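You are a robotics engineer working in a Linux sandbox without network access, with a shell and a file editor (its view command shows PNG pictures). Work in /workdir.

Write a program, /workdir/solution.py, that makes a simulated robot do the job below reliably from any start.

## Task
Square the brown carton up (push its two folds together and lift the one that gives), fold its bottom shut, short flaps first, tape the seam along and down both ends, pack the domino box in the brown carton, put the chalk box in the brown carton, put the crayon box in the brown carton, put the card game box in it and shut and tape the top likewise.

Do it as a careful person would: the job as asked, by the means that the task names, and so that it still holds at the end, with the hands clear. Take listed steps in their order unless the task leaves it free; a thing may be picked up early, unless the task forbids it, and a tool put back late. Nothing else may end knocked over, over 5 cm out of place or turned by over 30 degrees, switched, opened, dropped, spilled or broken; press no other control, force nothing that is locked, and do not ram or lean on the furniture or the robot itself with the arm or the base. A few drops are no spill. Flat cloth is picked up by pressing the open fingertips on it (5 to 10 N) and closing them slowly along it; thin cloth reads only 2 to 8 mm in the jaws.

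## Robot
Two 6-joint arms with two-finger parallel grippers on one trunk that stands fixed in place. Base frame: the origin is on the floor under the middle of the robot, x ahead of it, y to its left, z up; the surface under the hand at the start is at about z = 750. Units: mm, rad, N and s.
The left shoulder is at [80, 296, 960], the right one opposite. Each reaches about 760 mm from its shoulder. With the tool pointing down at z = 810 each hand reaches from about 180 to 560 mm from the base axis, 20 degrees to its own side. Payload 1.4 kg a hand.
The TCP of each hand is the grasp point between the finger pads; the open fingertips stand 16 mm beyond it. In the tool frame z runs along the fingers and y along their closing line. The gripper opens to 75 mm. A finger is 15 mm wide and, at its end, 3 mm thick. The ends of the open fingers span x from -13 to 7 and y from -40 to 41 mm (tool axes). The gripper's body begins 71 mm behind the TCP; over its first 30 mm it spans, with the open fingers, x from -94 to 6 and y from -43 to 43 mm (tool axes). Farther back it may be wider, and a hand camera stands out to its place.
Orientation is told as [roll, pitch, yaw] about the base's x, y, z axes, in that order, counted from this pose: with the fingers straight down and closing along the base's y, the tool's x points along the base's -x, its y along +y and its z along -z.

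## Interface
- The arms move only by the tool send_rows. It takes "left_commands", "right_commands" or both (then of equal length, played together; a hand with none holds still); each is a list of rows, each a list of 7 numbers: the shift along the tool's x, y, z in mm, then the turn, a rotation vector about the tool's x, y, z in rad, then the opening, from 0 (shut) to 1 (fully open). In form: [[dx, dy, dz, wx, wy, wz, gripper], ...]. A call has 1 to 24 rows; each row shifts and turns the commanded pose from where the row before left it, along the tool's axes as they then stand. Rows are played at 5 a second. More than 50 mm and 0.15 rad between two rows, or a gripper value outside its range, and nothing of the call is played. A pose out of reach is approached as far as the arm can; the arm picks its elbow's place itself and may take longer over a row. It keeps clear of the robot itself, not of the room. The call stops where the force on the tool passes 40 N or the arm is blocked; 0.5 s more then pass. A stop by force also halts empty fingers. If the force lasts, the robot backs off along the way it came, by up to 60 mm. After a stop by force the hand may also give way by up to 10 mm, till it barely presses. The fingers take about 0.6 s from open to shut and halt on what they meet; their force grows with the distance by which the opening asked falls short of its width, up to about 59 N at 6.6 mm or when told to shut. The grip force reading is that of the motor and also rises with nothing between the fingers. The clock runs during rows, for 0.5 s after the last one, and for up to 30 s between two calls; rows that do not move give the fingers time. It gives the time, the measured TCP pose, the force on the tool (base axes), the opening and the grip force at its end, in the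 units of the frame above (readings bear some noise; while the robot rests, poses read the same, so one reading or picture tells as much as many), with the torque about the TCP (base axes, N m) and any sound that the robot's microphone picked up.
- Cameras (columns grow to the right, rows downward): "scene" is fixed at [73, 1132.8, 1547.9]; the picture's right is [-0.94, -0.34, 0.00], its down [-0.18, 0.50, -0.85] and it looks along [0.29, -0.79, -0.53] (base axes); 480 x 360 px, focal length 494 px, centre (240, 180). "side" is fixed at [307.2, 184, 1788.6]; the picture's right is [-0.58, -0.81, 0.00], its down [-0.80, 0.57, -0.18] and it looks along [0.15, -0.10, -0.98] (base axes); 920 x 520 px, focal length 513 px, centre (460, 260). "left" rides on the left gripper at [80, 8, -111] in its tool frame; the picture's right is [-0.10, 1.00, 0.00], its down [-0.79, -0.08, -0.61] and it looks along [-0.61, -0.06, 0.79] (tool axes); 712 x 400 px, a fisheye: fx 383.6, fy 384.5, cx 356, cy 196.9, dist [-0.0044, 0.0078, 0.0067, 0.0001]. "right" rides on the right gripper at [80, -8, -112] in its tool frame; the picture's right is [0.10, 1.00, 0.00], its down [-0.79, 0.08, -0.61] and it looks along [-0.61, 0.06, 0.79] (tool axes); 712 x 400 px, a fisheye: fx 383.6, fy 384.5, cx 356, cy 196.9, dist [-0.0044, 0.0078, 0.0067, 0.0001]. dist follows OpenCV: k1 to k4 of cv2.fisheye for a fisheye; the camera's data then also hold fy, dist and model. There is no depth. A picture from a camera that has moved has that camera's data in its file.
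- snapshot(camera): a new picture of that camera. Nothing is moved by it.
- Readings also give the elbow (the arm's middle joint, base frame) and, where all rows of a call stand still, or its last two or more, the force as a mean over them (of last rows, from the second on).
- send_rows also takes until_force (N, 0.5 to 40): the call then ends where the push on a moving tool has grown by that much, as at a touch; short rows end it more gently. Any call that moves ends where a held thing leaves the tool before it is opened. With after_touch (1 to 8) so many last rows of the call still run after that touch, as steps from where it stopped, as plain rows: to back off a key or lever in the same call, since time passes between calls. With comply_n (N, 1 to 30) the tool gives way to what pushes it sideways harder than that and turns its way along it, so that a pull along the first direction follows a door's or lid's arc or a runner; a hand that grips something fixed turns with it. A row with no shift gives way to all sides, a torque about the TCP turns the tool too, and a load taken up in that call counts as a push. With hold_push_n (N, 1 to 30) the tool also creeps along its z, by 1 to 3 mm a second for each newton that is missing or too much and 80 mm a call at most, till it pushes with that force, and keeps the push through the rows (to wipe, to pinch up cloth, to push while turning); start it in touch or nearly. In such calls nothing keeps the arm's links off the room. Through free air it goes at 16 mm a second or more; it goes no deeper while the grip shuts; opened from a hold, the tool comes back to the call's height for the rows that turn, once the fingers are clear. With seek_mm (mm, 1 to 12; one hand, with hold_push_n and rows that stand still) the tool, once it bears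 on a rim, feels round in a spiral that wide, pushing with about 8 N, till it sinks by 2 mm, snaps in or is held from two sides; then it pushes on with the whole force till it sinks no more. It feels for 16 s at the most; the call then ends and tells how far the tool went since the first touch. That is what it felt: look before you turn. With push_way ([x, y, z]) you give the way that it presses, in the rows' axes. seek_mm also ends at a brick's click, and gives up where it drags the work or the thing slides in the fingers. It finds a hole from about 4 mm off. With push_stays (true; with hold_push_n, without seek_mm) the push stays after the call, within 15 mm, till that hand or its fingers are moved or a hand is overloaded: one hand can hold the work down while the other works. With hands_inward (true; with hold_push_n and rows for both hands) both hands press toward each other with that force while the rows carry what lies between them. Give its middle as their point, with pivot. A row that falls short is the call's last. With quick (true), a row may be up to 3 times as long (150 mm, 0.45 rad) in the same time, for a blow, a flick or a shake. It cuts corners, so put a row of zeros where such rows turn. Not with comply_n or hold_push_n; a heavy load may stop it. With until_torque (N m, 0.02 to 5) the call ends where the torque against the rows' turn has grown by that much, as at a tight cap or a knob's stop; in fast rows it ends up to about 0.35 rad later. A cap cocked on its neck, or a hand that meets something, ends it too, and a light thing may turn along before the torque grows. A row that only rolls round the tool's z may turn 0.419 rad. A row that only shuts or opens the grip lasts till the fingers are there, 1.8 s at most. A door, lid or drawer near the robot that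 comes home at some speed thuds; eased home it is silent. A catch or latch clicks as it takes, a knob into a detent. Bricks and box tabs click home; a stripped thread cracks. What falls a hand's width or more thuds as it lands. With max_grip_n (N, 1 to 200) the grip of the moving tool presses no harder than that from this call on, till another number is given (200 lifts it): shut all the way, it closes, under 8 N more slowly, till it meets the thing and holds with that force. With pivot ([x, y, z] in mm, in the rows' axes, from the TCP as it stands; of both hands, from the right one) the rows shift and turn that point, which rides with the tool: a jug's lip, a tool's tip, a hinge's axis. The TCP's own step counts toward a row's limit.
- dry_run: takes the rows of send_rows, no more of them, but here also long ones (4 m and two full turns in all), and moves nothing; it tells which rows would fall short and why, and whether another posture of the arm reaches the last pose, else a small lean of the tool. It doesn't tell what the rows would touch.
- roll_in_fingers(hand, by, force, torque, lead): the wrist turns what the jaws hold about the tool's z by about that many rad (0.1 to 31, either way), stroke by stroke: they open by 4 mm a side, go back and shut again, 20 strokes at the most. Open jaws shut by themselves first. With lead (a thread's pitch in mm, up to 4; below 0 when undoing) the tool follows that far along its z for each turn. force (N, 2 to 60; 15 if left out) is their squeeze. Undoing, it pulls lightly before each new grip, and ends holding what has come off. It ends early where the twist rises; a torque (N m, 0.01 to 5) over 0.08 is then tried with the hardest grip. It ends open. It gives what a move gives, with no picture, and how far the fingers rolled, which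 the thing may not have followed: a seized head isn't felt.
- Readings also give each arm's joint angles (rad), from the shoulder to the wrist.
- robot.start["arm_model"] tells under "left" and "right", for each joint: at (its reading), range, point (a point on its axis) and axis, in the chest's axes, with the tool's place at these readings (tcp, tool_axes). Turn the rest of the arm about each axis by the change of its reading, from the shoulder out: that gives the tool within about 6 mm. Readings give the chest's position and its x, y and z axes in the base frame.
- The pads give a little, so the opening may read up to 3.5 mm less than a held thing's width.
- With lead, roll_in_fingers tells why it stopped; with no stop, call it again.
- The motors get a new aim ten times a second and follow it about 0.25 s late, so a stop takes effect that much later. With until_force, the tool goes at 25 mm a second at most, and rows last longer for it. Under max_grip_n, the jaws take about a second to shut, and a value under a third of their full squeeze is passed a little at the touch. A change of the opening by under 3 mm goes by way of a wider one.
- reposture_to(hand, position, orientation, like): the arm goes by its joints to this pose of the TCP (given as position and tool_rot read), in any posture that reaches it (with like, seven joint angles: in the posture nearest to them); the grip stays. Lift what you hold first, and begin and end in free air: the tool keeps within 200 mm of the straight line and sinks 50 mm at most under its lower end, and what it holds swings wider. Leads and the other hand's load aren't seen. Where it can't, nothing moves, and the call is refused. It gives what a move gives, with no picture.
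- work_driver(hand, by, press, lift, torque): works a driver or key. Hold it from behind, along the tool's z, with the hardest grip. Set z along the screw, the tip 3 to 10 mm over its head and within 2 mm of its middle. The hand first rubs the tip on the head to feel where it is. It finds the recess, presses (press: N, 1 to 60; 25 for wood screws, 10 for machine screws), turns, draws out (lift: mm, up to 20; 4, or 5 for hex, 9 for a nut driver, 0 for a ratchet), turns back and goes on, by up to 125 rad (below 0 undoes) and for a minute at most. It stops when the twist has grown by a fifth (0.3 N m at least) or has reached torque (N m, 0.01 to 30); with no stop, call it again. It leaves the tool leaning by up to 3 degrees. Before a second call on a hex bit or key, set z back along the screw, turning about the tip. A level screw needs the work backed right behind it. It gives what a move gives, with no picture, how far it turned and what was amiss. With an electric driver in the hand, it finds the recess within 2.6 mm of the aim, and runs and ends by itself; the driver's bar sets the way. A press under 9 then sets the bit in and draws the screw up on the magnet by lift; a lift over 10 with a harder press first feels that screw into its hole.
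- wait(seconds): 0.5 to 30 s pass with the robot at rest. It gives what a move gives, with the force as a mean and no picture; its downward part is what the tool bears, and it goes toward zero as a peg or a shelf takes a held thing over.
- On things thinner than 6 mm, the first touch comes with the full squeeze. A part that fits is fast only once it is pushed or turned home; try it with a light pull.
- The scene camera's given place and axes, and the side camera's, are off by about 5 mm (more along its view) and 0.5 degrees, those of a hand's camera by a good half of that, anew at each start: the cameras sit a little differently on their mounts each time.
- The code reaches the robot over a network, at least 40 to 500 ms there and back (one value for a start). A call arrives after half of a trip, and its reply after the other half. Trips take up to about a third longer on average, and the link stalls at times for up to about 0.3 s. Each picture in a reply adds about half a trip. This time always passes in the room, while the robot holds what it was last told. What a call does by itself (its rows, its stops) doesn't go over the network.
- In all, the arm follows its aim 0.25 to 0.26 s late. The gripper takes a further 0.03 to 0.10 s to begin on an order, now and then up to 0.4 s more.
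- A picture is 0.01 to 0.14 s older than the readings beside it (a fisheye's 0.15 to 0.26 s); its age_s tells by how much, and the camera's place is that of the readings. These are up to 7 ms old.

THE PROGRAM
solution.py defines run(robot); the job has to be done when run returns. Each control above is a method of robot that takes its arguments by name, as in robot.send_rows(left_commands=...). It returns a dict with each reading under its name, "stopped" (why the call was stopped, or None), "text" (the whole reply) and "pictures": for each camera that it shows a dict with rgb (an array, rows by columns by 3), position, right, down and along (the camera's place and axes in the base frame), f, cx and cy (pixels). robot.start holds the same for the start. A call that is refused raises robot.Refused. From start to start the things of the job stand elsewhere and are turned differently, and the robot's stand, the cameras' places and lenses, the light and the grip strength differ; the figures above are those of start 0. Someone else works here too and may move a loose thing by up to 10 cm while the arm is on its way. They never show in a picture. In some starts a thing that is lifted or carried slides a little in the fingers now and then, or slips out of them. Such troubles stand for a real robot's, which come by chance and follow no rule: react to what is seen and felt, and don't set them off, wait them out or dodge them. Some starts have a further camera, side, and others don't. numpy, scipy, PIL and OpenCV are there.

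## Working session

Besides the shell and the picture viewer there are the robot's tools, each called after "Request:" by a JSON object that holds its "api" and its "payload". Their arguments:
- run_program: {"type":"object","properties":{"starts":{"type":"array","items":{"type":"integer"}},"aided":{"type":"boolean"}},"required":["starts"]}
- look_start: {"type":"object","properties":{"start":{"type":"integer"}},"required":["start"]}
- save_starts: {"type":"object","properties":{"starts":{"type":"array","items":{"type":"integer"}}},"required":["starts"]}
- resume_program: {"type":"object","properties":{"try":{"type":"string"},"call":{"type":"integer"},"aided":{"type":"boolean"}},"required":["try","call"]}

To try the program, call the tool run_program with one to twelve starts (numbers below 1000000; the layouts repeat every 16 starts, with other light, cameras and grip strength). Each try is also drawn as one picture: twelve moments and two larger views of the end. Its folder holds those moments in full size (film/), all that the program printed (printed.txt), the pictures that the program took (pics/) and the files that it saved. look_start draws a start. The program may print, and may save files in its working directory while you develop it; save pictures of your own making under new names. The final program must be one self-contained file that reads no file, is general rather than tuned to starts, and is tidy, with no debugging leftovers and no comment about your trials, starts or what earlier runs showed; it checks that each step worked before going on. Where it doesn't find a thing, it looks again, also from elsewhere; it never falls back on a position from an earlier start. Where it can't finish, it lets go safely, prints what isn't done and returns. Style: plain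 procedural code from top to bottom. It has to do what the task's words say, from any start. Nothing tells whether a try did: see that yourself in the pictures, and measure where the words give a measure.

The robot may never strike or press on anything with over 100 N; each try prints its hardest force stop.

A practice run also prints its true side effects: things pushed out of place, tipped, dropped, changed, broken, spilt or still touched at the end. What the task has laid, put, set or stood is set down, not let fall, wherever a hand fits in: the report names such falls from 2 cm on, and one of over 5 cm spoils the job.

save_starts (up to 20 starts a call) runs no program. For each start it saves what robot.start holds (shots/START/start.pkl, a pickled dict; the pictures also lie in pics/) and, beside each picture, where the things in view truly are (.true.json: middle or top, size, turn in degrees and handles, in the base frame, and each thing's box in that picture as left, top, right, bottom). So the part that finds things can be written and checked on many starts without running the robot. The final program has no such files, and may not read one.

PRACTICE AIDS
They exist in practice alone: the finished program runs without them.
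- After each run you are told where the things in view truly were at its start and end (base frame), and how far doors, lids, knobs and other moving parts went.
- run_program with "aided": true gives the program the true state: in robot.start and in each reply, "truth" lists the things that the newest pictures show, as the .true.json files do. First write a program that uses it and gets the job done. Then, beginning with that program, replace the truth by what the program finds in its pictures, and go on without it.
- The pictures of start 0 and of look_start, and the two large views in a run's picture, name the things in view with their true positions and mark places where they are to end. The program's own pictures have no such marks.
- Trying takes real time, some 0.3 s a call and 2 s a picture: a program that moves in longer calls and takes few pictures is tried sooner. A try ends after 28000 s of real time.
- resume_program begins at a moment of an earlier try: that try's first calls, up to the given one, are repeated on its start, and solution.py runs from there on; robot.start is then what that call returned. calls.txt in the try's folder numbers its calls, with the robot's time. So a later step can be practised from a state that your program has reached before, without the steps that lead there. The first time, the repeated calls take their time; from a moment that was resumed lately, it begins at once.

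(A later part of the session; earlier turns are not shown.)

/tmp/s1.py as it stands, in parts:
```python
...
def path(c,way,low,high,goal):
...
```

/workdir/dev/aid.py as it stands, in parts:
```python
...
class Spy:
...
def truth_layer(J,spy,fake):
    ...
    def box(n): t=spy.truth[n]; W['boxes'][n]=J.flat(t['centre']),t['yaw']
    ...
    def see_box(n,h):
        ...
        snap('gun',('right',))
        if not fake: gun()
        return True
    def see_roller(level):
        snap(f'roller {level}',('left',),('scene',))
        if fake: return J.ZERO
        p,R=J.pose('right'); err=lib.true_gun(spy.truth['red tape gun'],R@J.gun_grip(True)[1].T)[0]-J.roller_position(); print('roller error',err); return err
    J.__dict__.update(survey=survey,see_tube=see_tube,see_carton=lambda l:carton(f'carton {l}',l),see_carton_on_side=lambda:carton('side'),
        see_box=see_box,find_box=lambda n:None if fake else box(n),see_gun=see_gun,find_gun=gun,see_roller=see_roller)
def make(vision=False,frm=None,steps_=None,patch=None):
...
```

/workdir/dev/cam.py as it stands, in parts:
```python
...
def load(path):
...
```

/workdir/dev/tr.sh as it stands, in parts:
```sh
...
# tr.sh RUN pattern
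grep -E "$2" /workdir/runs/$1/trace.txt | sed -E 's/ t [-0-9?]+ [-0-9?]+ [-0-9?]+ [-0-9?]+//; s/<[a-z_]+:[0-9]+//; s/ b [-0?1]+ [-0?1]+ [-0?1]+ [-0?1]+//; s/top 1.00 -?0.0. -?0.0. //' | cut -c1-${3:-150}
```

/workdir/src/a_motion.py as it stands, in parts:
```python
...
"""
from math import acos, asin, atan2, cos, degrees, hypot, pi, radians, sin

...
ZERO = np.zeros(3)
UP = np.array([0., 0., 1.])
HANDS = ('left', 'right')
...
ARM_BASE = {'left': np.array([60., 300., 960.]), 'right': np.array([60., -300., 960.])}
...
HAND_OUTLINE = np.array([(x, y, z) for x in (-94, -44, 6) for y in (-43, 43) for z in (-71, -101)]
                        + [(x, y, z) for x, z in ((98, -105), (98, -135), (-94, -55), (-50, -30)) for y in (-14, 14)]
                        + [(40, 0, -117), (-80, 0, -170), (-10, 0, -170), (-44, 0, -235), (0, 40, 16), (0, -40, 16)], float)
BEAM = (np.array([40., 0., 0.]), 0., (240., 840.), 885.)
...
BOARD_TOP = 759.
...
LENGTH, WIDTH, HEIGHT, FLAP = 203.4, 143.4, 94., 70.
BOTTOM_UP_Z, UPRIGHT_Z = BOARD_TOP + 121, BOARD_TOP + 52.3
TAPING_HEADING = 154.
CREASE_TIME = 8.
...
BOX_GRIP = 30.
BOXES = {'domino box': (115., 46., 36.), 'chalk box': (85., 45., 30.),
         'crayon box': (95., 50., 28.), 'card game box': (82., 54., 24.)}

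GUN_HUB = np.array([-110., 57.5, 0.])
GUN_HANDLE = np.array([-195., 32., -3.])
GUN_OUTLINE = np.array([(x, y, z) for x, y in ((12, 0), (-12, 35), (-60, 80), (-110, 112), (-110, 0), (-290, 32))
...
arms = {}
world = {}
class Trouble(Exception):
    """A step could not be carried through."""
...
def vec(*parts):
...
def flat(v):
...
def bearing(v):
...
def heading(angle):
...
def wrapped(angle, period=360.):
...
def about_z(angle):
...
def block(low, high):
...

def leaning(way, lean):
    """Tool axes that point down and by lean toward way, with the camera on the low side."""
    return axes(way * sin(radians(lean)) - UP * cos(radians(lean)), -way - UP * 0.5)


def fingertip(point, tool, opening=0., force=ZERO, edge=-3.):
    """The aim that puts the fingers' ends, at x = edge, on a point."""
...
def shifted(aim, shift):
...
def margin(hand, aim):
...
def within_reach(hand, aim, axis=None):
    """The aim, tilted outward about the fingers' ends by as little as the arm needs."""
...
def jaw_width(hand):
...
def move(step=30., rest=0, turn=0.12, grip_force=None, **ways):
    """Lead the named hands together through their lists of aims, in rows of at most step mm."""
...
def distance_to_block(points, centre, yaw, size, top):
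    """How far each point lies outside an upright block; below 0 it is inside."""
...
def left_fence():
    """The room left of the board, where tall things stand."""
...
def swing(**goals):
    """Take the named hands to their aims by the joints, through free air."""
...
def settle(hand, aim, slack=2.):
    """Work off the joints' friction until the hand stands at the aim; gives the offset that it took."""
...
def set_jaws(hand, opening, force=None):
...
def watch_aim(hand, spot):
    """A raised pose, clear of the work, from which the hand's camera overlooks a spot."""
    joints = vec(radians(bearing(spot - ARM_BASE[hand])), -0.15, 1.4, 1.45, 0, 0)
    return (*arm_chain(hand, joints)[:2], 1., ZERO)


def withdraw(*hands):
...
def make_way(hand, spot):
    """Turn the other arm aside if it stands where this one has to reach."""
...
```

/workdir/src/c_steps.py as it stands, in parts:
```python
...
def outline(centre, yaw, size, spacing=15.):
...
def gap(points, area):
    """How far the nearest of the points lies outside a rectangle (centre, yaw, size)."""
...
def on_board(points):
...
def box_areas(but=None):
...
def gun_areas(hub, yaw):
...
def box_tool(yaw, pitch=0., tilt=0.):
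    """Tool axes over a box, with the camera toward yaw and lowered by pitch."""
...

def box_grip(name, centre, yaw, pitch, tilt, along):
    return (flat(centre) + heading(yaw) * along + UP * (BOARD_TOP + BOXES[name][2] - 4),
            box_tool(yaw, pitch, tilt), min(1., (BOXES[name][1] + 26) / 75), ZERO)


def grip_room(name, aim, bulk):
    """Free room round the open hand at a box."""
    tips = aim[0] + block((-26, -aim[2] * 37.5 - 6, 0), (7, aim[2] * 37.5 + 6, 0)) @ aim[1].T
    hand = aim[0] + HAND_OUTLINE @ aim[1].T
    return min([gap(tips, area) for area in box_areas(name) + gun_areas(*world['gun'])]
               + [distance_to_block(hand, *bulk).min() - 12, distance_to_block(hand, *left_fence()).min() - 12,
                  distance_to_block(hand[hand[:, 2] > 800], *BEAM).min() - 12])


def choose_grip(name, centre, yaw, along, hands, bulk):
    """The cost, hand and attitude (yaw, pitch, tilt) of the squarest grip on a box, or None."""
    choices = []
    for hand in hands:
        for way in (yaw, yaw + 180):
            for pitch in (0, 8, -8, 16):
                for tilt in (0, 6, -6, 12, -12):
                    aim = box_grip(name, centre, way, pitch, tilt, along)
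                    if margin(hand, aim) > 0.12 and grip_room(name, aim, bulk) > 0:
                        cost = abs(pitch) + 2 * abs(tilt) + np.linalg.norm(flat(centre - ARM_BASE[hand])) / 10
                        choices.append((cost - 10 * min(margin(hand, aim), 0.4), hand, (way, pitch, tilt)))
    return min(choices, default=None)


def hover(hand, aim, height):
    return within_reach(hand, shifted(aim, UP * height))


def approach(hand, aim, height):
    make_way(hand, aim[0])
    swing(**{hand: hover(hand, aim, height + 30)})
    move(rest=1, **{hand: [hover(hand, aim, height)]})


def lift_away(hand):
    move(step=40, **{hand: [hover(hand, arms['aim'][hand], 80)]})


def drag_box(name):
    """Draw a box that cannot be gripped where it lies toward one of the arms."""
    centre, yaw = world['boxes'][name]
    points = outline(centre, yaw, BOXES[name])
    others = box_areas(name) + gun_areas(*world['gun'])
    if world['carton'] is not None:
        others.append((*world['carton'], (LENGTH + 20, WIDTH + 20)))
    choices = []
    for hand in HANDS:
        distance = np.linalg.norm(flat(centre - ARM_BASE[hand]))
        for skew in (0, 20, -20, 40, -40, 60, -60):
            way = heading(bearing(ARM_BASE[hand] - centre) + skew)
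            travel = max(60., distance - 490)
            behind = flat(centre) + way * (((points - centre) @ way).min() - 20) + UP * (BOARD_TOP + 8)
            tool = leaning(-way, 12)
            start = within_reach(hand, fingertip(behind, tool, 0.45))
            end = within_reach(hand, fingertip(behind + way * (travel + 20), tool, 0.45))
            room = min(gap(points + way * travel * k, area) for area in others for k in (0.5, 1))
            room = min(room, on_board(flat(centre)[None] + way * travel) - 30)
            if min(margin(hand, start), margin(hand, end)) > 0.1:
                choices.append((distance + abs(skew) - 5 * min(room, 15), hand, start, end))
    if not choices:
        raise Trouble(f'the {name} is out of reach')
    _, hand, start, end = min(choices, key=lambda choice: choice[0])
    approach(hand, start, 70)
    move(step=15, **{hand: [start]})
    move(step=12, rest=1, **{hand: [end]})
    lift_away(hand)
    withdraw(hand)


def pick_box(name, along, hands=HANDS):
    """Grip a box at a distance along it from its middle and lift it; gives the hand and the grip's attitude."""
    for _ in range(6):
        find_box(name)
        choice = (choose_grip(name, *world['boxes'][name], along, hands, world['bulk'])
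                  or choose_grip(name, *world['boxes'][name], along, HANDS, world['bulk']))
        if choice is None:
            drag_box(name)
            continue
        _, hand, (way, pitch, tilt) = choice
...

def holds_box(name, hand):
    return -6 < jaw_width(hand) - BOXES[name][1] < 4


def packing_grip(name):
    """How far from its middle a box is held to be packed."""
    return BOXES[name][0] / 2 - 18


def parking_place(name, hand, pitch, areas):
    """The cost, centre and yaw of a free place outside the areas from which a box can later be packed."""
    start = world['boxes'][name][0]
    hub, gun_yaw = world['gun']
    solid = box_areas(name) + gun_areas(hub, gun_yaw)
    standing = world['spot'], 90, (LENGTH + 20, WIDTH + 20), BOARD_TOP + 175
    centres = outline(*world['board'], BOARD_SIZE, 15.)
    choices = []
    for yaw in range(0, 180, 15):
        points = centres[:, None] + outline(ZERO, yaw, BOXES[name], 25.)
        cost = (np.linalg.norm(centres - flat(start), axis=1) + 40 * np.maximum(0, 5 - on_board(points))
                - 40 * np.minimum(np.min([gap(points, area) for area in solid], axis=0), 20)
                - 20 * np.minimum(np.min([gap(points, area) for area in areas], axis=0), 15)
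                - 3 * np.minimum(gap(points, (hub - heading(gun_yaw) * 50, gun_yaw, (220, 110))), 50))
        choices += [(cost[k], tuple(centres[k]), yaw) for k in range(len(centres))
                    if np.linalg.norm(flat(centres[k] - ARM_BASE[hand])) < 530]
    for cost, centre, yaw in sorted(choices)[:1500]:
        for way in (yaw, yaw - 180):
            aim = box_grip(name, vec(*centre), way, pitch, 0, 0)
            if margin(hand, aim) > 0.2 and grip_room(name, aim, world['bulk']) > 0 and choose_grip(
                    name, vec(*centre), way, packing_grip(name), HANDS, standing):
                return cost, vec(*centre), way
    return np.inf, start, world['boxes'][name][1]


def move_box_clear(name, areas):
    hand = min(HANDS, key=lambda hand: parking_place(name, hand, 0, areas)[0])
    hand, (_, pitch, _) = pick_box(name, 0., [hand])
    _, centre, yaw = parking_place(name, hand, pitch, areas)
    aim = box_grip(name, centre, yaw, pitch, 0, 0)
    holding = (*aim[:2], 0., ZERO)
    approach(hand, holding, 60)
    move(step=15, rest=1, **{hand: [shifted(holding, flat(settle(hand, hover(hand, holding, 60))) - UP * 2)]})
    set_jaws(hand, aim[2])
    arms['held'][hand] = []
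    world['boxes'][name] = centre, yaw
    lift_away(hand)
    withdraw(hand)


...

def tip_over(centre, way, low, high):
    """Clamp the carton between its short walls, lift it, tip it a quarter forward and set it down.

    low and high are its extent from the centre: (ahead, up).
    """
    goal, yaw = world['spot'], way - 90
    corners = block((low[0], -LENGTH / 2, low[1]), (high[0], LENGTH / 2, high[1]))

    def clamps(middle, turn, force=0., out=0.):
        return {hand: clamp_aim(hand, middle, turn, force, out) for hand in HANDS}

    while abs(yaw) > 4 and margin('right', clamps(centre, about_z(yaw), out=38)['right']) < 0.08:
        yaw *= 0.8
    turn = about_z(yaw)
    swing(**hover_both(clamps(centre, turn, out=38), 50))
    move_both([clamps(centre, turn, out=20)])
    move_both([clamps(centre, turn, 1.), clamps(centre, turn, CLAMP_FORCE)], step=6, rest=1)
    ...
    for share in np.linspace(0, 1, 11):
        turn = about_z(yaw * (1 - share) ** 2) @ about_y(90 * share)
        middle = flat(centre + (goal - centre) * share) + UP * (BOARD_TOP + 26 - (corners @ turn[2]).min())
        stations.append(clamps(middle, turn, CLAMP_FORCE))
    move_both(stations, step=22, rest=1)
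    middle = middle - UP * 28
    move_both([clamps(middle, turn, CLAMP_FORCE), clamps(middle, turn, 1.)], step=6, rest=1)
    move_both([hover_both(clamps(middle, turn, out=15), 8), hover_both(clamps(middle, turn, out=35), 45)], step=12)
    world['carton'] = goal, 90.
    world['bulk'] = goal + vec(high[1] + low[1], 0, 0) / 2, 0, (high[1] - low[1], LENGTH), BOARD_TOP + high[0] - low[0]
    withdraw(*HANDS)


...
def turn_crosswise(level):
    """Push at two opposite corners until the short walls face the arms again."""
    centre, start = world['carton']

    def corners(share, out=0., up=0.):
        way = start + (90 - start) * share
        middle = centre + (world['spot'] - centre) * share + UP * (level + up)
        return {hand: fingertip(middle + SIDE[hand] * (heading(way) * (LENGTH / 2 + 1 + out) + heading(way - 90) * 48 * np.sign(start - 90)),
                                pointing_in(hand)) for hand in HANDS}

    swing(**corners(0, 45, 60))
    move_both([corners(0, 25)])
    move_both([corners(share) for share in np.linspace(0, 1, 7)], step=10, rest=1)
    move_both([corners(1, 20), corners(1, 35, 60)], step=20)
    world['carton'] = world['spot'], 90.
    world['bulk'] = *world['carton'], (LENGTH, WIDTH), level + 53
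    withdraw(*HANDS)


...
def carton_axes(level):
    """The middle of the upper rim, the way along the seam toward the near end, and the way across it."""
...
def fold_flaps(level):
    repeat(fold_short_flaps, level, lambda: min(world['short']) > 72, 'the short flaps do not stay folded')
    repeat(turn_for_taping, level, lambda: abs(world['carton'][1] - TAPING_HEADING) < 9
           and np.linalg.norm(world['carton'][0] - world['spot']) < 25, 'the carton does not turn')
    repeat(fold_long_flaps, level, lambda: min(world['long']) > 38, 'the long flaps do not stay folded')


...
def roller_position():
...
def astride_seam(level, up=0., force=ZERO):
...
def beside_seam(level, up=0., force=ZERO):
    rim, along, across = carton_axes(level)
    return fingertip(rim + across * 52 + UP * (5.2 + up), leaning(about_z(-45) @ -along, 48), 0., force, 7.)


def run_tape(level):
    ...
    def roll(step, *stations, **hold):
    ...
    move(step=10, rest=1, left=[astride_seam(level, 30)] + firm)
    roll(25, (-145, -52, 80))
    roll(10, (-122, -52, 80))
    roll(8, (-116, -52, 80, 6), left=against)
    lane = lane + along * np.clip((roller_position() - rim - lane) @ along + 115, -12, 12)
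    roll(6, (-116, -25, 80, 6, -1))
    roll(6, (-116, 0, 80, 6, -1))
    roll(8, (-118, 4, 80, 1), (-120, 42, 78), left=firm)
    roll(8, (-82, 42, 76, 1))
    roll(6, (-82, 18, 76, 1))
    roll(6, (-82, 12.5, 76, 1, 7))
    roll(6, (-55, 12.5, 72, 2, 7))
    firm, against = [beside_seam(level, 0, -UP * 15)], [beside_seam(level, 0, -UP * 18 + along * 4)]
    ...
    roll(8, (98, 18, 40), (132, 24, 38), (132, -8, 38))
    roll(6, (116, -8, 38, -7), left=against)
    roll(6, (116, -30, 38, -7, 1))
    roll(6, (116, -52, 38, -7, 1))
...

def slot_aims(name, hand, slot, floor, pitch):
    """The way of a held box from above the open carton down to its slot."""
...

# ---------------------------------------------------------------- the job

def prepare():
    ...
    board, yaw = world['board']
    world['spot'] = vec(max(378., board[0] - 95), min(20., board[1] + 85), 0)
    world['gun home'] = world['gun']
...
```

```bash
cd /workdir; for s in 14 23 25; do grep -E "run_tape:73[0-9]" runs/049_start$s/trace.txt | sed -E 's/ l\[[^]]*\]//; s/\| C.*roller/R/; s/roll:724<run_tape//;s/ w22//' | cut -c1-90; echo; done; grep -E "fold_short" runs/049_start16/trace.txt | tail -5 | sed -E 's/ top -?0.0. -?0.0. 1.00//; s/ b [-0-9? ]+ t / t /' | cut -c1-170
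```

```text
128 t225 :730 r[1 -0 -5 F 0 -1 -5] R -144 -2 -58 
129 t226 :731 r[1 -1 -5 F 1 1 -3] R -119 0 -58 
130 t228 :732 r[-1 1 -5 F 6 -3 -4] R -116 -0 -57 
131 t231 :734 r[1 0 -4 F 5 -3 -6] R -116 4 -29 heard: rip
132 t232 :735 r[2 1 -3 F 4 -3 -6] R -116 4 -3 heard: rip
133 t236 :736 r[-1 -0 -1 F 1 -0 -4] R -111 -2 41 
134 t238 :737 r[-3 5 -7 F 1 1 -4] R -66 4 34 
135 t239 :738 r[-5 5 -4 F 0 1 -4] R -66 3 13 
136 t243 :739 r[-6 4 -2 F 0 -0 3] R -64 3 12 heard: rip

158 t297 :730 r[0 1 -6 F 1 0 -4] R -140 -1 -58 
159 t298 :731 r[2 -1 -5 F 0 0 -4] R -121 -1 -57 
160 t301 :732 r[1 -1 -5 F 5 -3 -4] R -114 -2 -57 
161 t303 :734 r[2 -0 -5 F 5 -3 -4] R -117 4 -29 heard: rip
162 t305 :735 r[2 0 -4 F 6 -4 -5] R -116 3 -3 heard: rip
163 t309 :736 r[1 -1 -1 F -0 1 -5] R -114 1 41 
164 t311 :737 r[-4 5 -7 F 1 -0 -4] R -62 1 34 
165 t313 :738 r[-2 5 -3 F 0 0 -3] R -65 7 15 
166 t316 :739 r[-5 4 -1 F -0 0 3] R -61 2 14 heard: rip

143 t253 :730 r[2 -2 -2 F 0 -0 -4] R -146 -6 -54 
144 t255 :731 r[2 -1 -5 F 1 1 -4] R -122 -4 -56 
145 t257 :732 r[-2 -1 -6 F 5 -3 -4] R -116 -4 -57 
146 t259 :734 r[2 -2 -6 F 5 -3 -6] R -116 -3 -31 heard: rip
147 t261 :735 r[2 -2 -3 F 4 -2 -4] R -116 -2 -3 heard: rip
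148 t264 :736 r[0 -2 -1 F -0 -0 -5] R -112 -3 41 
149 t267 :737 r[-4 2 -8 F 0 0 -4] R -63 -4 33 
150 t268 :738 r[-4 2 -5 F 1 0 -3] R -65 -4 13 
151 t272 :739 r[-5 2 -3 F 1 0 5] R -65 -1 13 heard: rip

337 t756 fold_short_flaps:520<repeat:569 l[1 7 -3 F 0 5 3 w0] r[-3 1 1 F -1 -4 3 w0] | C 400 24 811 az 76 th 87 t 39 40 -0 -1 
338 t760 fold_short_flaps:521<repeat:569 l[1 -3 -2 F -1 -3 3 w0] r[-7 -1 4 F 0 1 3 w0] | C 400 24 811 az 76 th 87 t 141 143 ? -1 
339 t768 fold_short_flaps:522<repeat:569  | C 400 25 811 az 76 th 87 t 141 146 ? -1 
340 t772 fold_short_flaps:523<repeat:569 l[-0 -1 -2 F -3 -0 -0 w0] r[0 3 -2 F 1 1 -0 w0] | C 400 25 811 az 76 th 87 t 85 88 -0 -1 
341 t775 fold_short_flaps:524<repeat:569 l[4 -2 -5 F 0 1 -2 w75] r[-1 1 0 F 0 -2 -1 w75] | C 400 25 811 az 76 th 87 t 85 88 -0 -1 
```

```bash
cd /workdir; cp -r src src_v2; python - <<'P'
s=open('src/c_steps.py').read()
def rep(a,b,n=1):
    global s
    assert s.count(a)>=1,a
    s=s.replace(a,b) if n==0 else s.replace(a,b,n)
def between(a,b,new):
    global s
    i=s.index(a); j=s.index(b,i); s=s[:i]+new+s[j:]
between('def box_grip(','def hover(','''def box_grip(name, centre, yaw, pitch, tilt, along):
    return (flat(centre) + heading(yaw) * along + UP * (BOARD_TOP + max(BOXES[name][2], 28) - 1),
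            box_tool(yaw, pitch, tilt), min(1., (BOXES[name][1] + 26) / 75), ZERO)


def hand_room(aim, bulk, but):
    """Free room round a hand that is down on the board."""
    tips = aim[0] + block((-26, -aim[2] * 37.5 - 6, 0), (7, aim[2] * 37.5 + 6, 0)) @ aim[1].T
    hand = aim[0] + HAND_OUTLINE @ aim[1].T
    return min([gap(tips, area) for area in box_areas(but) + gun_areas(*world['gun'])]
               + [distance_to_block(hand, *bulk).min() - 12, distance_to_block(hand, *left_fence()).min() - 12,
                  (distance_to_block(hand, *BEAM) - np.where(HAND_OUTLINE[:, 0] < -40, 34, 14)).min(),
                  distance_to_block(tips, *BEAM).min() - 20])


def choose_grip(name, centre, yaw, packing, hands, bulk):
    """The cost, hand and attitude (yaw, pitch, tilt) of the best grip on a box, or None."""
    along, wanted = grip_style(name, packing)
    choices = []
    for hand in hands:
        for way in (yaw, yaw + 180):
            for pitch, tilt in sorted(((pitch, tilt) for pitch in (-8, 0, 8, 14, 20) for tilt in (0, 6, -6, 12, -12)),
                                      key=lambda angles: abs(angles[0] - wanted) + 2 * abs(angles[1])):
                aim = box_grip(name, centre, way, pitch, tilt, along)
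                if margin(hand, aim) > 0.12 and hand_room(aim, bulk, name) > 0:
                    cost = abs(pitch - wanted) + 2 * abs(tilt) + np.linalg.norm(flat(centre - ARM_BASE[hand])) / 10
                    choices.append((cost - 10 * min(margin(hand, aim), 0.4), hand, (way, pitch, tilt)))
                    break
    return min(choices, default=None)


def grip_style(name, packing):
    """How far from its middle a box is held, and the hand's pitch.

    To be packed it is held by one end, so that the other hangs lower and is set down first.
    """
    return (BOXES[name][0] / 2 - 15, PACKING[name][2]) if packing else (0., 0)


''')
between('def drag_box(','def holds_box(','''def drag_box(name):
    """Push a box that cannot be gripped where it lies to a place where it can."""
    centre, yaw = world['boxes'][name]
    points = outline(centre, yaw, BOXES[name])
    others = box_areas(name) + gun_areas(*world['gun']) + [world['bulk'][:3]]
    choices = []
    for hand in HANDS:
        for angle in range(0, 360, 15):
            way = heading(angle)
            behind = flat(centre) + way * (((points - centre) @ way).min() - 15) + UP * (BOARD_TOP + 10)
            for tool, edge in ((box_tool(angle, 12), 7), (box_tool(angle + 180, -14), -13)):
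                start = within_reach(hand, fingertip(behind, tool, 0.35, edge=edge))
                if margin(hand, start) < 0.1 or start[1][2, 2] > -0.6:
                    continue
                for travel in (45, 75, 110, 150):
                    end = within_reach(hand, fingertip(behind + way * (travel + 15), tool, 0.35, edge=edge))
                    room = min([gap(points + way * travel * k, area) for area in others for k in (0.5, 1)]
                               + [on_board(points + way * travel) + 10, hand_room(start, world['bulk'], name) + 20,
                                  hand_room(end, world['bulk'], name) + 10])
                    if margin(hand, end) > 0.1 and room > 0:
                        choices.append((travel + abs(wrapped(angle - yaw, 90)) - 5 * min(room, 15), len(choices), hand, start, end,
                                        centre + way * travel * 0.85))
    for _, _, hand, start, end, goal in sorted(choices):
        if choose_grip(name, goal, yaw, True, HANDS, world['bulk']):
            approach(hand, start, 70)
            move(step=12, **{hand: [start]})
            move(step=12, rest=1, **{hand: [end]})
            world['boxes'][name] = goal, yaw
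            lift_away(hand)
            withdraw(hand)
            return
    raise Trouble(f'the {name} is out of reach')


def pick_box(name, packing, hands=HANDS):
    """Grip a box and lift it; gives the hand and its pitch."""
    along = grip_style(name, packing)[0]
    for _ in range(6):
        find_box(name)
        choice = (choose_grip(name, *world['boxes'][name], packing, hands, world['bulk'])
                  or choose_grip(name, *world['boxes'][name], packing, HANDS, world['bulk']))
        if choice is None:
            drag_box(name)
            continue
        _, hand, (way, pitch, tilt) = choice
        expected = world['boxes'][name][0]
        approach(hand, box_grip(name, expected, way, pitch, tilt, along), 100)
        if see_box(name, hand) and np.linalg.norm(world['boxes'][name][0] - expected) < 30:
            centre, yaw = world['boxes'][name]
            way += wrapped(yaw - way, 180)
            aim = box_grip(name, centre, way, pitch, tilt, along)
            if margin(hand, aim) > 0 and hand_room(aim, world['bulk'], name) > -10:
                above = hover(hand, aim, 40)
                move(**{hand: [above]})
                move(step=15, rest=1, **{hand: [shifted(aim, flat(settle(hand, above)))]})
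                settle(hand, aim, 4.)
                set_jaws(hand, 0., BOX_GRIP)
                move(step=20, **{hand: [hover(hand, (*aim[:2], 0., ZERO), 55)]})
                if holds_box(name, hand):
                    arms['held'][hand] = (box_corners(name, centre, way) - aim[0]) @ aim[1]
                    return hand, pitch
                move(step=15, **{hand: [(*aim[:2], 0., ZERO)]} if jaw_width(hand) > 5 else {hand: [above]})
                set_jaws(hand, 1.)
        lift_away(hand)
        withdraw(hand)
    raise Trouble(f'the {name} could not be gripped')


''')
between('def packing_grip(','def parking_place(','')
rep('''grip_room(name, aim, world['bulk']) > 0 and choose_grip(
                    name, vec(*centre), way, packing_grip(name), HANDS, standing):''','''hand_room(aim, world['bulk'], name) > 0 and choose_grip(
                    name, vec(*centre), way, True, HANDS, standing):''')
rep("hand, (_, pitch, _) = pick_box(name, 0., [hand])","hand, pitch = pick_box(name, False, [hand])")
# clamp higher
rep('''def tip_over(centre, way, low, high):
    """Clamp the carton between its short walls, lift it, tip it a quarter forward and set it down.

    low and high are its extent from the centre: (ahead, up).
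    """
    goal, yaw = world['spot'], way - 90
    corners = block((low[0], -LENGTH / 2, low[1]), (high[0], LENGTH / 2, high[1]))
''','''def tip_over(centre, way, low, high):
    """Clamp the carton between its short walls, lift it, tip it a quarter forward and set it down.

    low and high are its extent from the centre: (ahead, up).
    """
    rise = max(0., BOARD_TOP + 88 - centre[2])
    centre, goal, yaw = centre + UP * rise, world['spot'] + vec(rise, 0, 0), way - 90
    corners = block((low[0], -LENGTH / 2, low[1] - rise), (high[0], LENGTH / 2, high[1] - rise))
''')
rep('''    world['carton'] = goal, 90.
    world['bulk'] = goal + vec(''','''    world['carton'] = world['spot'], 90.
    world['bulk'] = world['spot'] + vec(''')
rep("fingertip(rim + across * 52 + UP * (5.2 + up), leaning(about_z(-45) @ -along, 48), 0., force, 7.)","fingertip(rim + across * 53 + UP * (5.2 + up), leaning(about_z(-45) @ -along, 47) @ about_z(-50), 0., force, 7.)")
between("    roll(8, (-82, 42, 76, 1))","    roll(6, (116, -8, 38, -7)",'''    roll(8, (-106, 42, 76, 1))
    landing = -104 + max(0., -96 - (roller_position() - rim - lane) @ along)
    roll(6, (landing, 18, 76, 1))
    roll(6, (landing + 5, 12.5, 76, 1, 7))
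    roll(6, (-68, 12.5, 76, 2, 7))
    firm, against = [beside_seam(level, 0, -UP * 15)], [beside_seam(level, 0, -UP * 18 + along * 4)]
    move(step=15, left=[astride_seam(level, 22)])
    move(step=15, rest=1, left=[beside_seam(level, 25)] + firm)
    for spot, pitch in ((-35, 66), (-5, 57), (20, 51), (45, 47), (70, 45), (92, 44)):
        roll(8, (spot, 12.5, pitch, 2, 7))
    roll(8, (98, 18, 44), (130, 24, 44), (130, -8, 42))
''')
between('def slot_aims(','# ---------------------------------------------------------------- the job','''def slot_aims(hand, slot, floor):
    """The way of a held box from above the open carton down to its slot, as deep as the hand's camera clears the flaps."""
    rim, along, across = carton_axes(UPRIGHT_Z)
    way = bearing(-across)

    def at(share, z, aside):
        tool = box_tool(way, 0, -12 * share * slot / 58)
        return within_reach(hand, (flat(rim) + along * slot * share - across * aside + UP * z, tool, 0., ZERO))

    underside = arms['held'][hand][np.argsort(arms['held'][hand][:, 2])[4:]]
    centred = -underside[:, 0].mean()
    low = max(BOARD_TOP + 62, BOARD_TOP + 6 + floor - (underside @ at(1, 820, 40)[1][2]).min())
    return [at(0.2, z, centred) for z in (1012, 975, 935)] + [at(0.2, 888, 40), at(0.3, 852, 40), at(1, 846, 39), at(1, low, 39)]


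def pack_box(name):
    slot, floor, _ = PACKING[name]
    hand, _ = pick_box(name, True)
    lift_away(hand)
    make_way(hand, world['carton'][0])
    swing(**{hand: slot_aims(hand, slot, floor)[0]})
    aims = slot_aims(hand, slot, floor)
    offset = flat(settle(hand, aims[0]))
    move(step=15, **{hand: [shifted(aim, offset) for aim in aims[1:4]]})
    offset = flat(settle(hand, aims[3]))
    move(step=10, rest=1, **{hand: [shifted(aim, offset) for aim in aims[4:]]})
    offset = flat(settle(hand, aims[-1], 4.))
    opening = (BOXES[name][1] + 10) / 75
    set_jaws(hand, opening)
    arms['held'][hand] = []
    move(step=20, **{hand: [(*shifted(aim, offset)[:2], opening, ZERO) for aim in aims[-2::-1]]})
    del world['boxes'][name]
    withdraw(hand)
    see_carton(UPRIGHT_Z)


def pack():
    for name in BOXES:
        pack_box(name)


''')
rep("vec(max(378., board[0] - 95), min(20., board[1] + 85), 0)","vec(max(405., board[0] - 95), min(15., board[1] + 85), 0)")
rep('''abs(world['carton'][1] - TAPING_HEADING) < 9
           and np.linalg.norm(world['carton'][0] - world['spot']) < 25''','''abs(world['carton'][1] - TAPING_HEADING) < 6
           and np.linalg.norm(world['carton'][0] - world['spot']) < 18''')
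rep("TAPING_HEADING = 154.","TAPING_HEADING = 153.",1) if "TAPING_HEADING = 154." in s else None
open('src/c_steps.py','w').write(s)
s=open('src/a_motion.py').read()
rep("TAPING_HEADING = 154.","TAPING_HEADING = 153.")
rep("""'card game box': (82., 54., 24.)}
""","""'card game box': (82., 54., 24.)}
# For each box: its place along the carton, the height of what lies under it, and the hand's pitch as it grips.
PACKING = {'domino box': (58., 2., 8), 'chalk box': (-58., 2., 20), 'crayon box': (0., 0., 20), 'card game box': (0., 28., 0)}
""")
rep('''def leaning(way, lean):''','''def box_corners(name, centre, yaw):
    length, width, height = BOXES[name]
    return flat(centre) + block((-length / 2, -width / 2, BOARD_TOP), (length / 2, width / 2, BOARD_TOP + height)) @ about_z(yaw).T


def leaning(way, lean):''')
rep('''    joints = vec(radians(bearing(spot - ARM_BASE[hand])), -0.15, 1.4, 1.45, 0, 0)''','''    joints = vec(radians(bearing(spot - ARM_BASE[hand])), -0.15, np.interp(world['bulk'][3], [870, 1000], [1.62, 1.4]), 1.47, 0, 0)''')
open('src/a_motion.py','w').write(s)
P
cat dev/fake2.py; bash dev/fk.sh 14 15 11 9
```

```text
"""ideal robot with a coarse collision check: fake2.py START... | RUN STEP"""
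import sys,pickle,runpy,os,traceback
sys.path.insert(0,'/workdir/dev')
from fake import *
import hand as Hd
class Fake2(Fake):
    fake=True
    def __init__(s,*a): super().__init__(*a); s.w={h:75. for h in BASE}; s.told=set(); s.rows=[]; s.calls=0
    def rep(s):
        r=super().rep(); r.pop('truth',None)
        for h in BASE:
            if hasattr(s,'J') and s.J.arms['aim'][h][3].any():
                p,R=s.J.arms['aim'][h][:2]; r[h+'_position']=list(p); r[h+'_tool_rot']=list(Rot.from_matrix(R@R0.T).as_euler('xyz'))
        for h in BASE: r[h+'_gripper_width']=s.w[h]
        return r
    def wait(s,seconds): s.t+=seconds; return s.rep()
    def send_rows(s,left_commands=None,right_commands=None,**k):
        s.rows=[]; C={'left':left_commands,'right':right_commands}; s.calls+=1
        names=[];f=sys._getframe(1); loc={}
        while f:
            if f.f_code.co_filename in('c_steps.py','a_motion.py'): names.append(f'{f.f_code.co_name}:{f.f_lineno}'); loc={**f.f_locals,**loc}
            f=f.f_back
        s.names=names
        for i in range(len(left_commands or right_commands)):
            for h in BASE:
                if C[h]:
                    w=C[h][i]; p,R=s.P[h]; s.P[h]=(p+R@w[:3],R@Rot.from_rotvec(w[3:6]).as_matrix()); assert np.linalg.norm(w[:3])<=50 and np.linalg.norm(w[3:6])<=0.15 and 0<=w[6]<=1,w
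                    m=ik(h,*s.P[h])[1]
                    if m<0: s.tell(f'reach {h}',round(m,2))
                    held=22 if any(n.startswith('grip_gun') for n in names) else {'d':46,'ch':45,'cr':50,'ca':54}[loc['name'][:1 if loc['name'][0]=='d' else 2]] if any(n.startswith('pick_box') for n in names) else 0
                    if w[6]>0: s.w[h]=w[6]*75
                    elif held or s.w[h] not in(22,46,45,50,54): s.w[h]=held
            s.rows.append(dict(s.P))
        s.t+=0.8+0.2*len(s.rows); return s.rep()
    def tell(s,what,val):
        key=(what,[n for n in s.names if not n.startswith(('move:','swing:','move_both','roll:'))][:2]); k=str(key)
        if k not in s.told: s.told.add(k); print('   FAKE',*key,val)
    def check(s,J,k,kw):
        s.J=J
        if k!='send_rows': return
        free=any(n.startswith(('swing','lift_away','approach')) for n in s.names); worst={}
        soft=any(J.arms['aim'][h][3].any() for h in BASE)
        for P in s.rows if not soft else [{h:J.arms['aim'][h][:2] for h in BASE}]:
            d={'hand-hand':Hd.hh(P['left'],P['right'])-15}
            for h in BASE:
                Q=P[h][0]+np.vstack([Hd.HP,[(0,38,16),(0,-38,16)]])@P[h][1].T
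                d['beam '+h]=Hd.dbox(Q,(-80,-420,820),(160,420,885))-15; d['table '+h]=Q[:-2,2].min()-772
                d['bin '+h]=J.distance_to_block(Q,*J.left_fence()).min()-5
                if free and h+'_commands' in kw:
                    if len(J.arms['held'][h]): Q=np.vstack([Q,P[h][0]+J.arms['held'][h]@P[h][1].T])
                    d['carton '+h]=J.distance_to_block(Q,*J.world['bulk']).min()-20; d['low '+h]=Q[:,2].min()-805
            for h in BASE:
                Q=P[h][0]+Hd.HP@P[h][1].T
                if 'gun' in J.world and not any('box' in n or 'gun' in n for n in s.names):
                    for n,(c,y) in J.world['boxes'].items(): d[n+' '+h]=J.distance_to_block(np.vstack([Q,P[h][0]+P[h][1][:,2]*16]),c,y,J.BOXES[n],759+J.BOXES[n][2]).min()-8
                    for k_,a_ in enumerate(J.gun_areas(*J.world['gun'])):
                        if J.arms['load']['right'] is None: d[f'gun{k_} '+h]=J.distance_to_block(np.vstack([Q,P[h][0]+P[h][1][:,2]*16]),*a_,759+(54 if k_<2 else 42)).min()-8
            for n,v in d.items(): worst[n]=min(v,worst.get(n,0))
        for n,v in worst.items():
            if v<0: s.tell(n,round(v))
if __name__=='__main__':
    os.makedirs('/tmp/fk',exist_ok=True); os.chdir('/tmp/fk'); import aid
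    if '_start' in sys.argv[1]:
        m=pickle.load(open(f'/workdir/runs/{sys.argv[1]}/marks.pkl','rb'))[int(sys.argv[2])]; r=Fake2(m['reply'],m['arms']['sent'])
        (runpy.run_path('/workdir/solution.py')['run'] if os.environ.get('SOL') else aid.make(False,(sys.argv[1],int(sys.argv[2]))))(r); print('call',m['n'],'time',r.t)
    else:
      for a in sys.argv[1:]:
        os.environ['LAY']=a; r=Fake2(pickle.load(open(f'/workdir/shots/{a}/start.pkl','rb')))
        try: (runpy.run_path('/workdir/solution.py')['run'] if os.environ.get('SOL') else aid.make())(r)
        except Exception: print(''.join(traceback.format_exc().splitlines(True)[-9:]))
        print('== start',a,'time',round(r.t),'calls',r.calls)
15 line 818, in pack line 797, in pack_box line 138, in pick_box line 127, in drag_box job.Trouble: the chalk box is out of reach
beam right [move_box_clear:200, clear_areas:211] 14:0
beam right [set_jaws:393, move_box_clear:201] 14:0
hand-hand [fold_short_flaps:534, repeat:580] 14:-15 15:-15 11:-15 9:-15
hand-hand [fold_long_flaps:571, repeat:580] 14:-2 15:-2 11:-2 9:-2
carton right [turn_crosswise:484, repeat:580] 14:-1 15:-1 11:-1 9:-1
14:738 15:425 11:730 9:723
```

```bash
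cd /workdir; cat > dev/ed.py <<'P'
class Ed:
    def __init__(s,f): s.f='/workdir/'+f; s.s=open(s.f).read()
    def rep(s,a,b,n=1):
        assert s.s.count(a)>=1,a
        assert n==0 or s.s.count(a)==n,('count',s.s.count(a),a)
        s.s=s.s.replace(a,b)
    def between(s,a,b,new):
        i=s.s.index(a); j=s.s.index(b,i) if b else len(s.s); s.s=s.s[:i]+new+s.s[j:]
    def save(s): open(s.f,'w').write(s.s)
P
python - <<'P'
import sys; sys.path.insert(0,'dev')
from ed import Ed
e=Ed('src/c_steps.py')
e.between('def hand_room(','def choose_grip(','''def hand_room(aim, bulk, but, beam_gap=12.):
    """Free room round a hand that is down on the board."""
    tips = aim[0] + block((-26, -aim[2] * 37.5 - 6, 0), (7, aim[2] * 37.5 + 6, 0)) @ aim[1].T
    hand = aim[0] + HAND_OUTLINE @ aim[1].T
    return min([gap(tips, area) for area in box_areas(but) + gun_areas(*world['gun'])]
               + [distance_to_block(hand, *bulk).min() - 12, distance_to_block(hand, *left_fence()).min() - 12,
                  (distance_to_block(hand, *BEAM) - np.where(HAND_OUTLINE[:, 0] < -40, 22, 2)).min() - beam_gap,
                  distance_to_block(tips, *BEAM).min() - 8 - beam_gap])


''')
e.between('def drag_box(','    for _, _, hand, start','''def drag_box(name):
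    """Push a box that cannot be gripped where it lies to a place where it can."""
    centre, yaw = world['boxes'][name]
    points = outline(centre, yaw, BOXES[name])
    others = box_areas(name) + gun_areas(*world['gun']) + [world['bulk'][:3]]
    choices = []
    for hand, skew, ahead, clearance in product(HANDS, range(0, 360, 15), (True, False), (15, 4, -10)):
        way = heading(yaw + skew)
        tool, edge = (box_tool(yaw + skew, 12), 7) if ahead else (box_tool(yaw + skew + 180, -8), -13)
        behind = flat(centre) + way * (((points - centre) @ way).min() - clearance) + UP * (BOARD_TOP + 10)
        start = within_reach(hand, fingertip(behind, tool, 0.35, edge=edge))
        if margin(hand, start) < 0.1 or start[1][2, 2] > -0.6 or hand_room(start, world['bulk'], name, 0) < 0:
            continue
        for travel in (35, 55, 80, 110, 150):
            end = within_reach(hand, fingertip(behind + way * (travel + clearance), tool, 0.35, edge=edge))
            room = min([gap(points + way * travel * k, area) for area in others for k in (0.5, 1)]
                       + [on_board(points + way * travel) + 10, hand_room(end, world['bulk'], name, 0) + 10])
            if margin(hand, end) > 0.1 and room > 0:
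                cost = travel + 2 * abs(wrapped(skew, 90)) - 5 * min(room, 15) - 6 * clearance
                choices.append((cost, len(choices), hand, start, end, centre + way * travel * 0.85))
''')
e.save()
e=Ed('src/a_motion.py'); e.rep("from math import","from itertools import product\nfrom math import"); e.save()
e=Ed('dev/aid.py'); e.rep("find_box=lambda n:None if fake else box(n)","find_box=lambda n:None if fake else box(n)"); e.save()
P
bash dev/fk.sh 15 11; for r in 044_start11 044_start14 044_start15 044_start16 044_start23 044_start25 049_start11 049_start14 049_start15 049_start23 049_start25 041_start7 041_start9 040_start*; do python - $r <<'P'
import sys,pickle,glob
for r in glob.glob('/workdir/runs/'+sys.argv[1]):
  try: L=pickle.load(open(r+'/looks.pkl','rb'))
  except Exception: continue
  print(r[14:],''.join(l['tag'][0] for l in L),list(L[0]['pics']) if L else '')
P
done
```

```text
hand-hand [fold_short_flaps:532, repeat:578] 15:-15 11:-15
hand-hand [fold_long_flaps:569, repeat:578] 15:-2 11:-2
carton right [turn_crosswise:482, repeat:578] 15:-1 11:-1
beam left [approach:88, drag_box:118] 15:-1
beam left [approach:89, drag_box:118] 15:-1
beam left [drag_box:119, pick_box:136] 15:-4
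beam left [drag_box:120, pick_box:136] 15:-2
carton left [lift_away:93, drag_box:122] 15:-4
15:733 11:730
044_start11 sbttt ['left', 'right', 'scene', 'side']
044_start14 sbtttccccggr ['left', 'right', 'scene', 'side']
044_start15 sbbtttccccggr ['left', 'right', 'scene', 'side']
044_start16 sbbbbbb ['left', 'right', 'scene', 'side']
044_start23 sbbbtttttt ['left', 'right', 'scene', 'side']
044_start25 sbbtttccccggr ['left', 'right', 'scene', 'side']
049_start11 sbttttt ['left', 'right', 'scene', 'side']
049_start14 sbtttccccggr ['left', 'right', 'scene', 'side']
049_start15 sbb ['left', 'right', 'scene', 'side']
049_start23 sbbtttttccccggr ['left', 'right', 'scene', 'side']
049_start25 sbbtttccccggrccscbcb ['left', 'right', 'scene', 'side']
041_start7 sbbtttttt ['left', 'right', 'scene', 'side']
041_start9 sbbtttc ['left', 'right', 'scene', 'side']
040_start7 sbt ['left', 'right', 'scene', 'side']
040_start5 sbbtttcccc ['left', 'right', 'scene', 'side']
040_start14 sbt ['left', 'right', 'scene', 'side']
040_start3 sbbt ['left', 'right', 'scene', 'side']
040_start0 sbbbbt ['left', 'right', 'scene', 'side']
040_start9 sbt ['left', 'right', 'scene', 'side']
```

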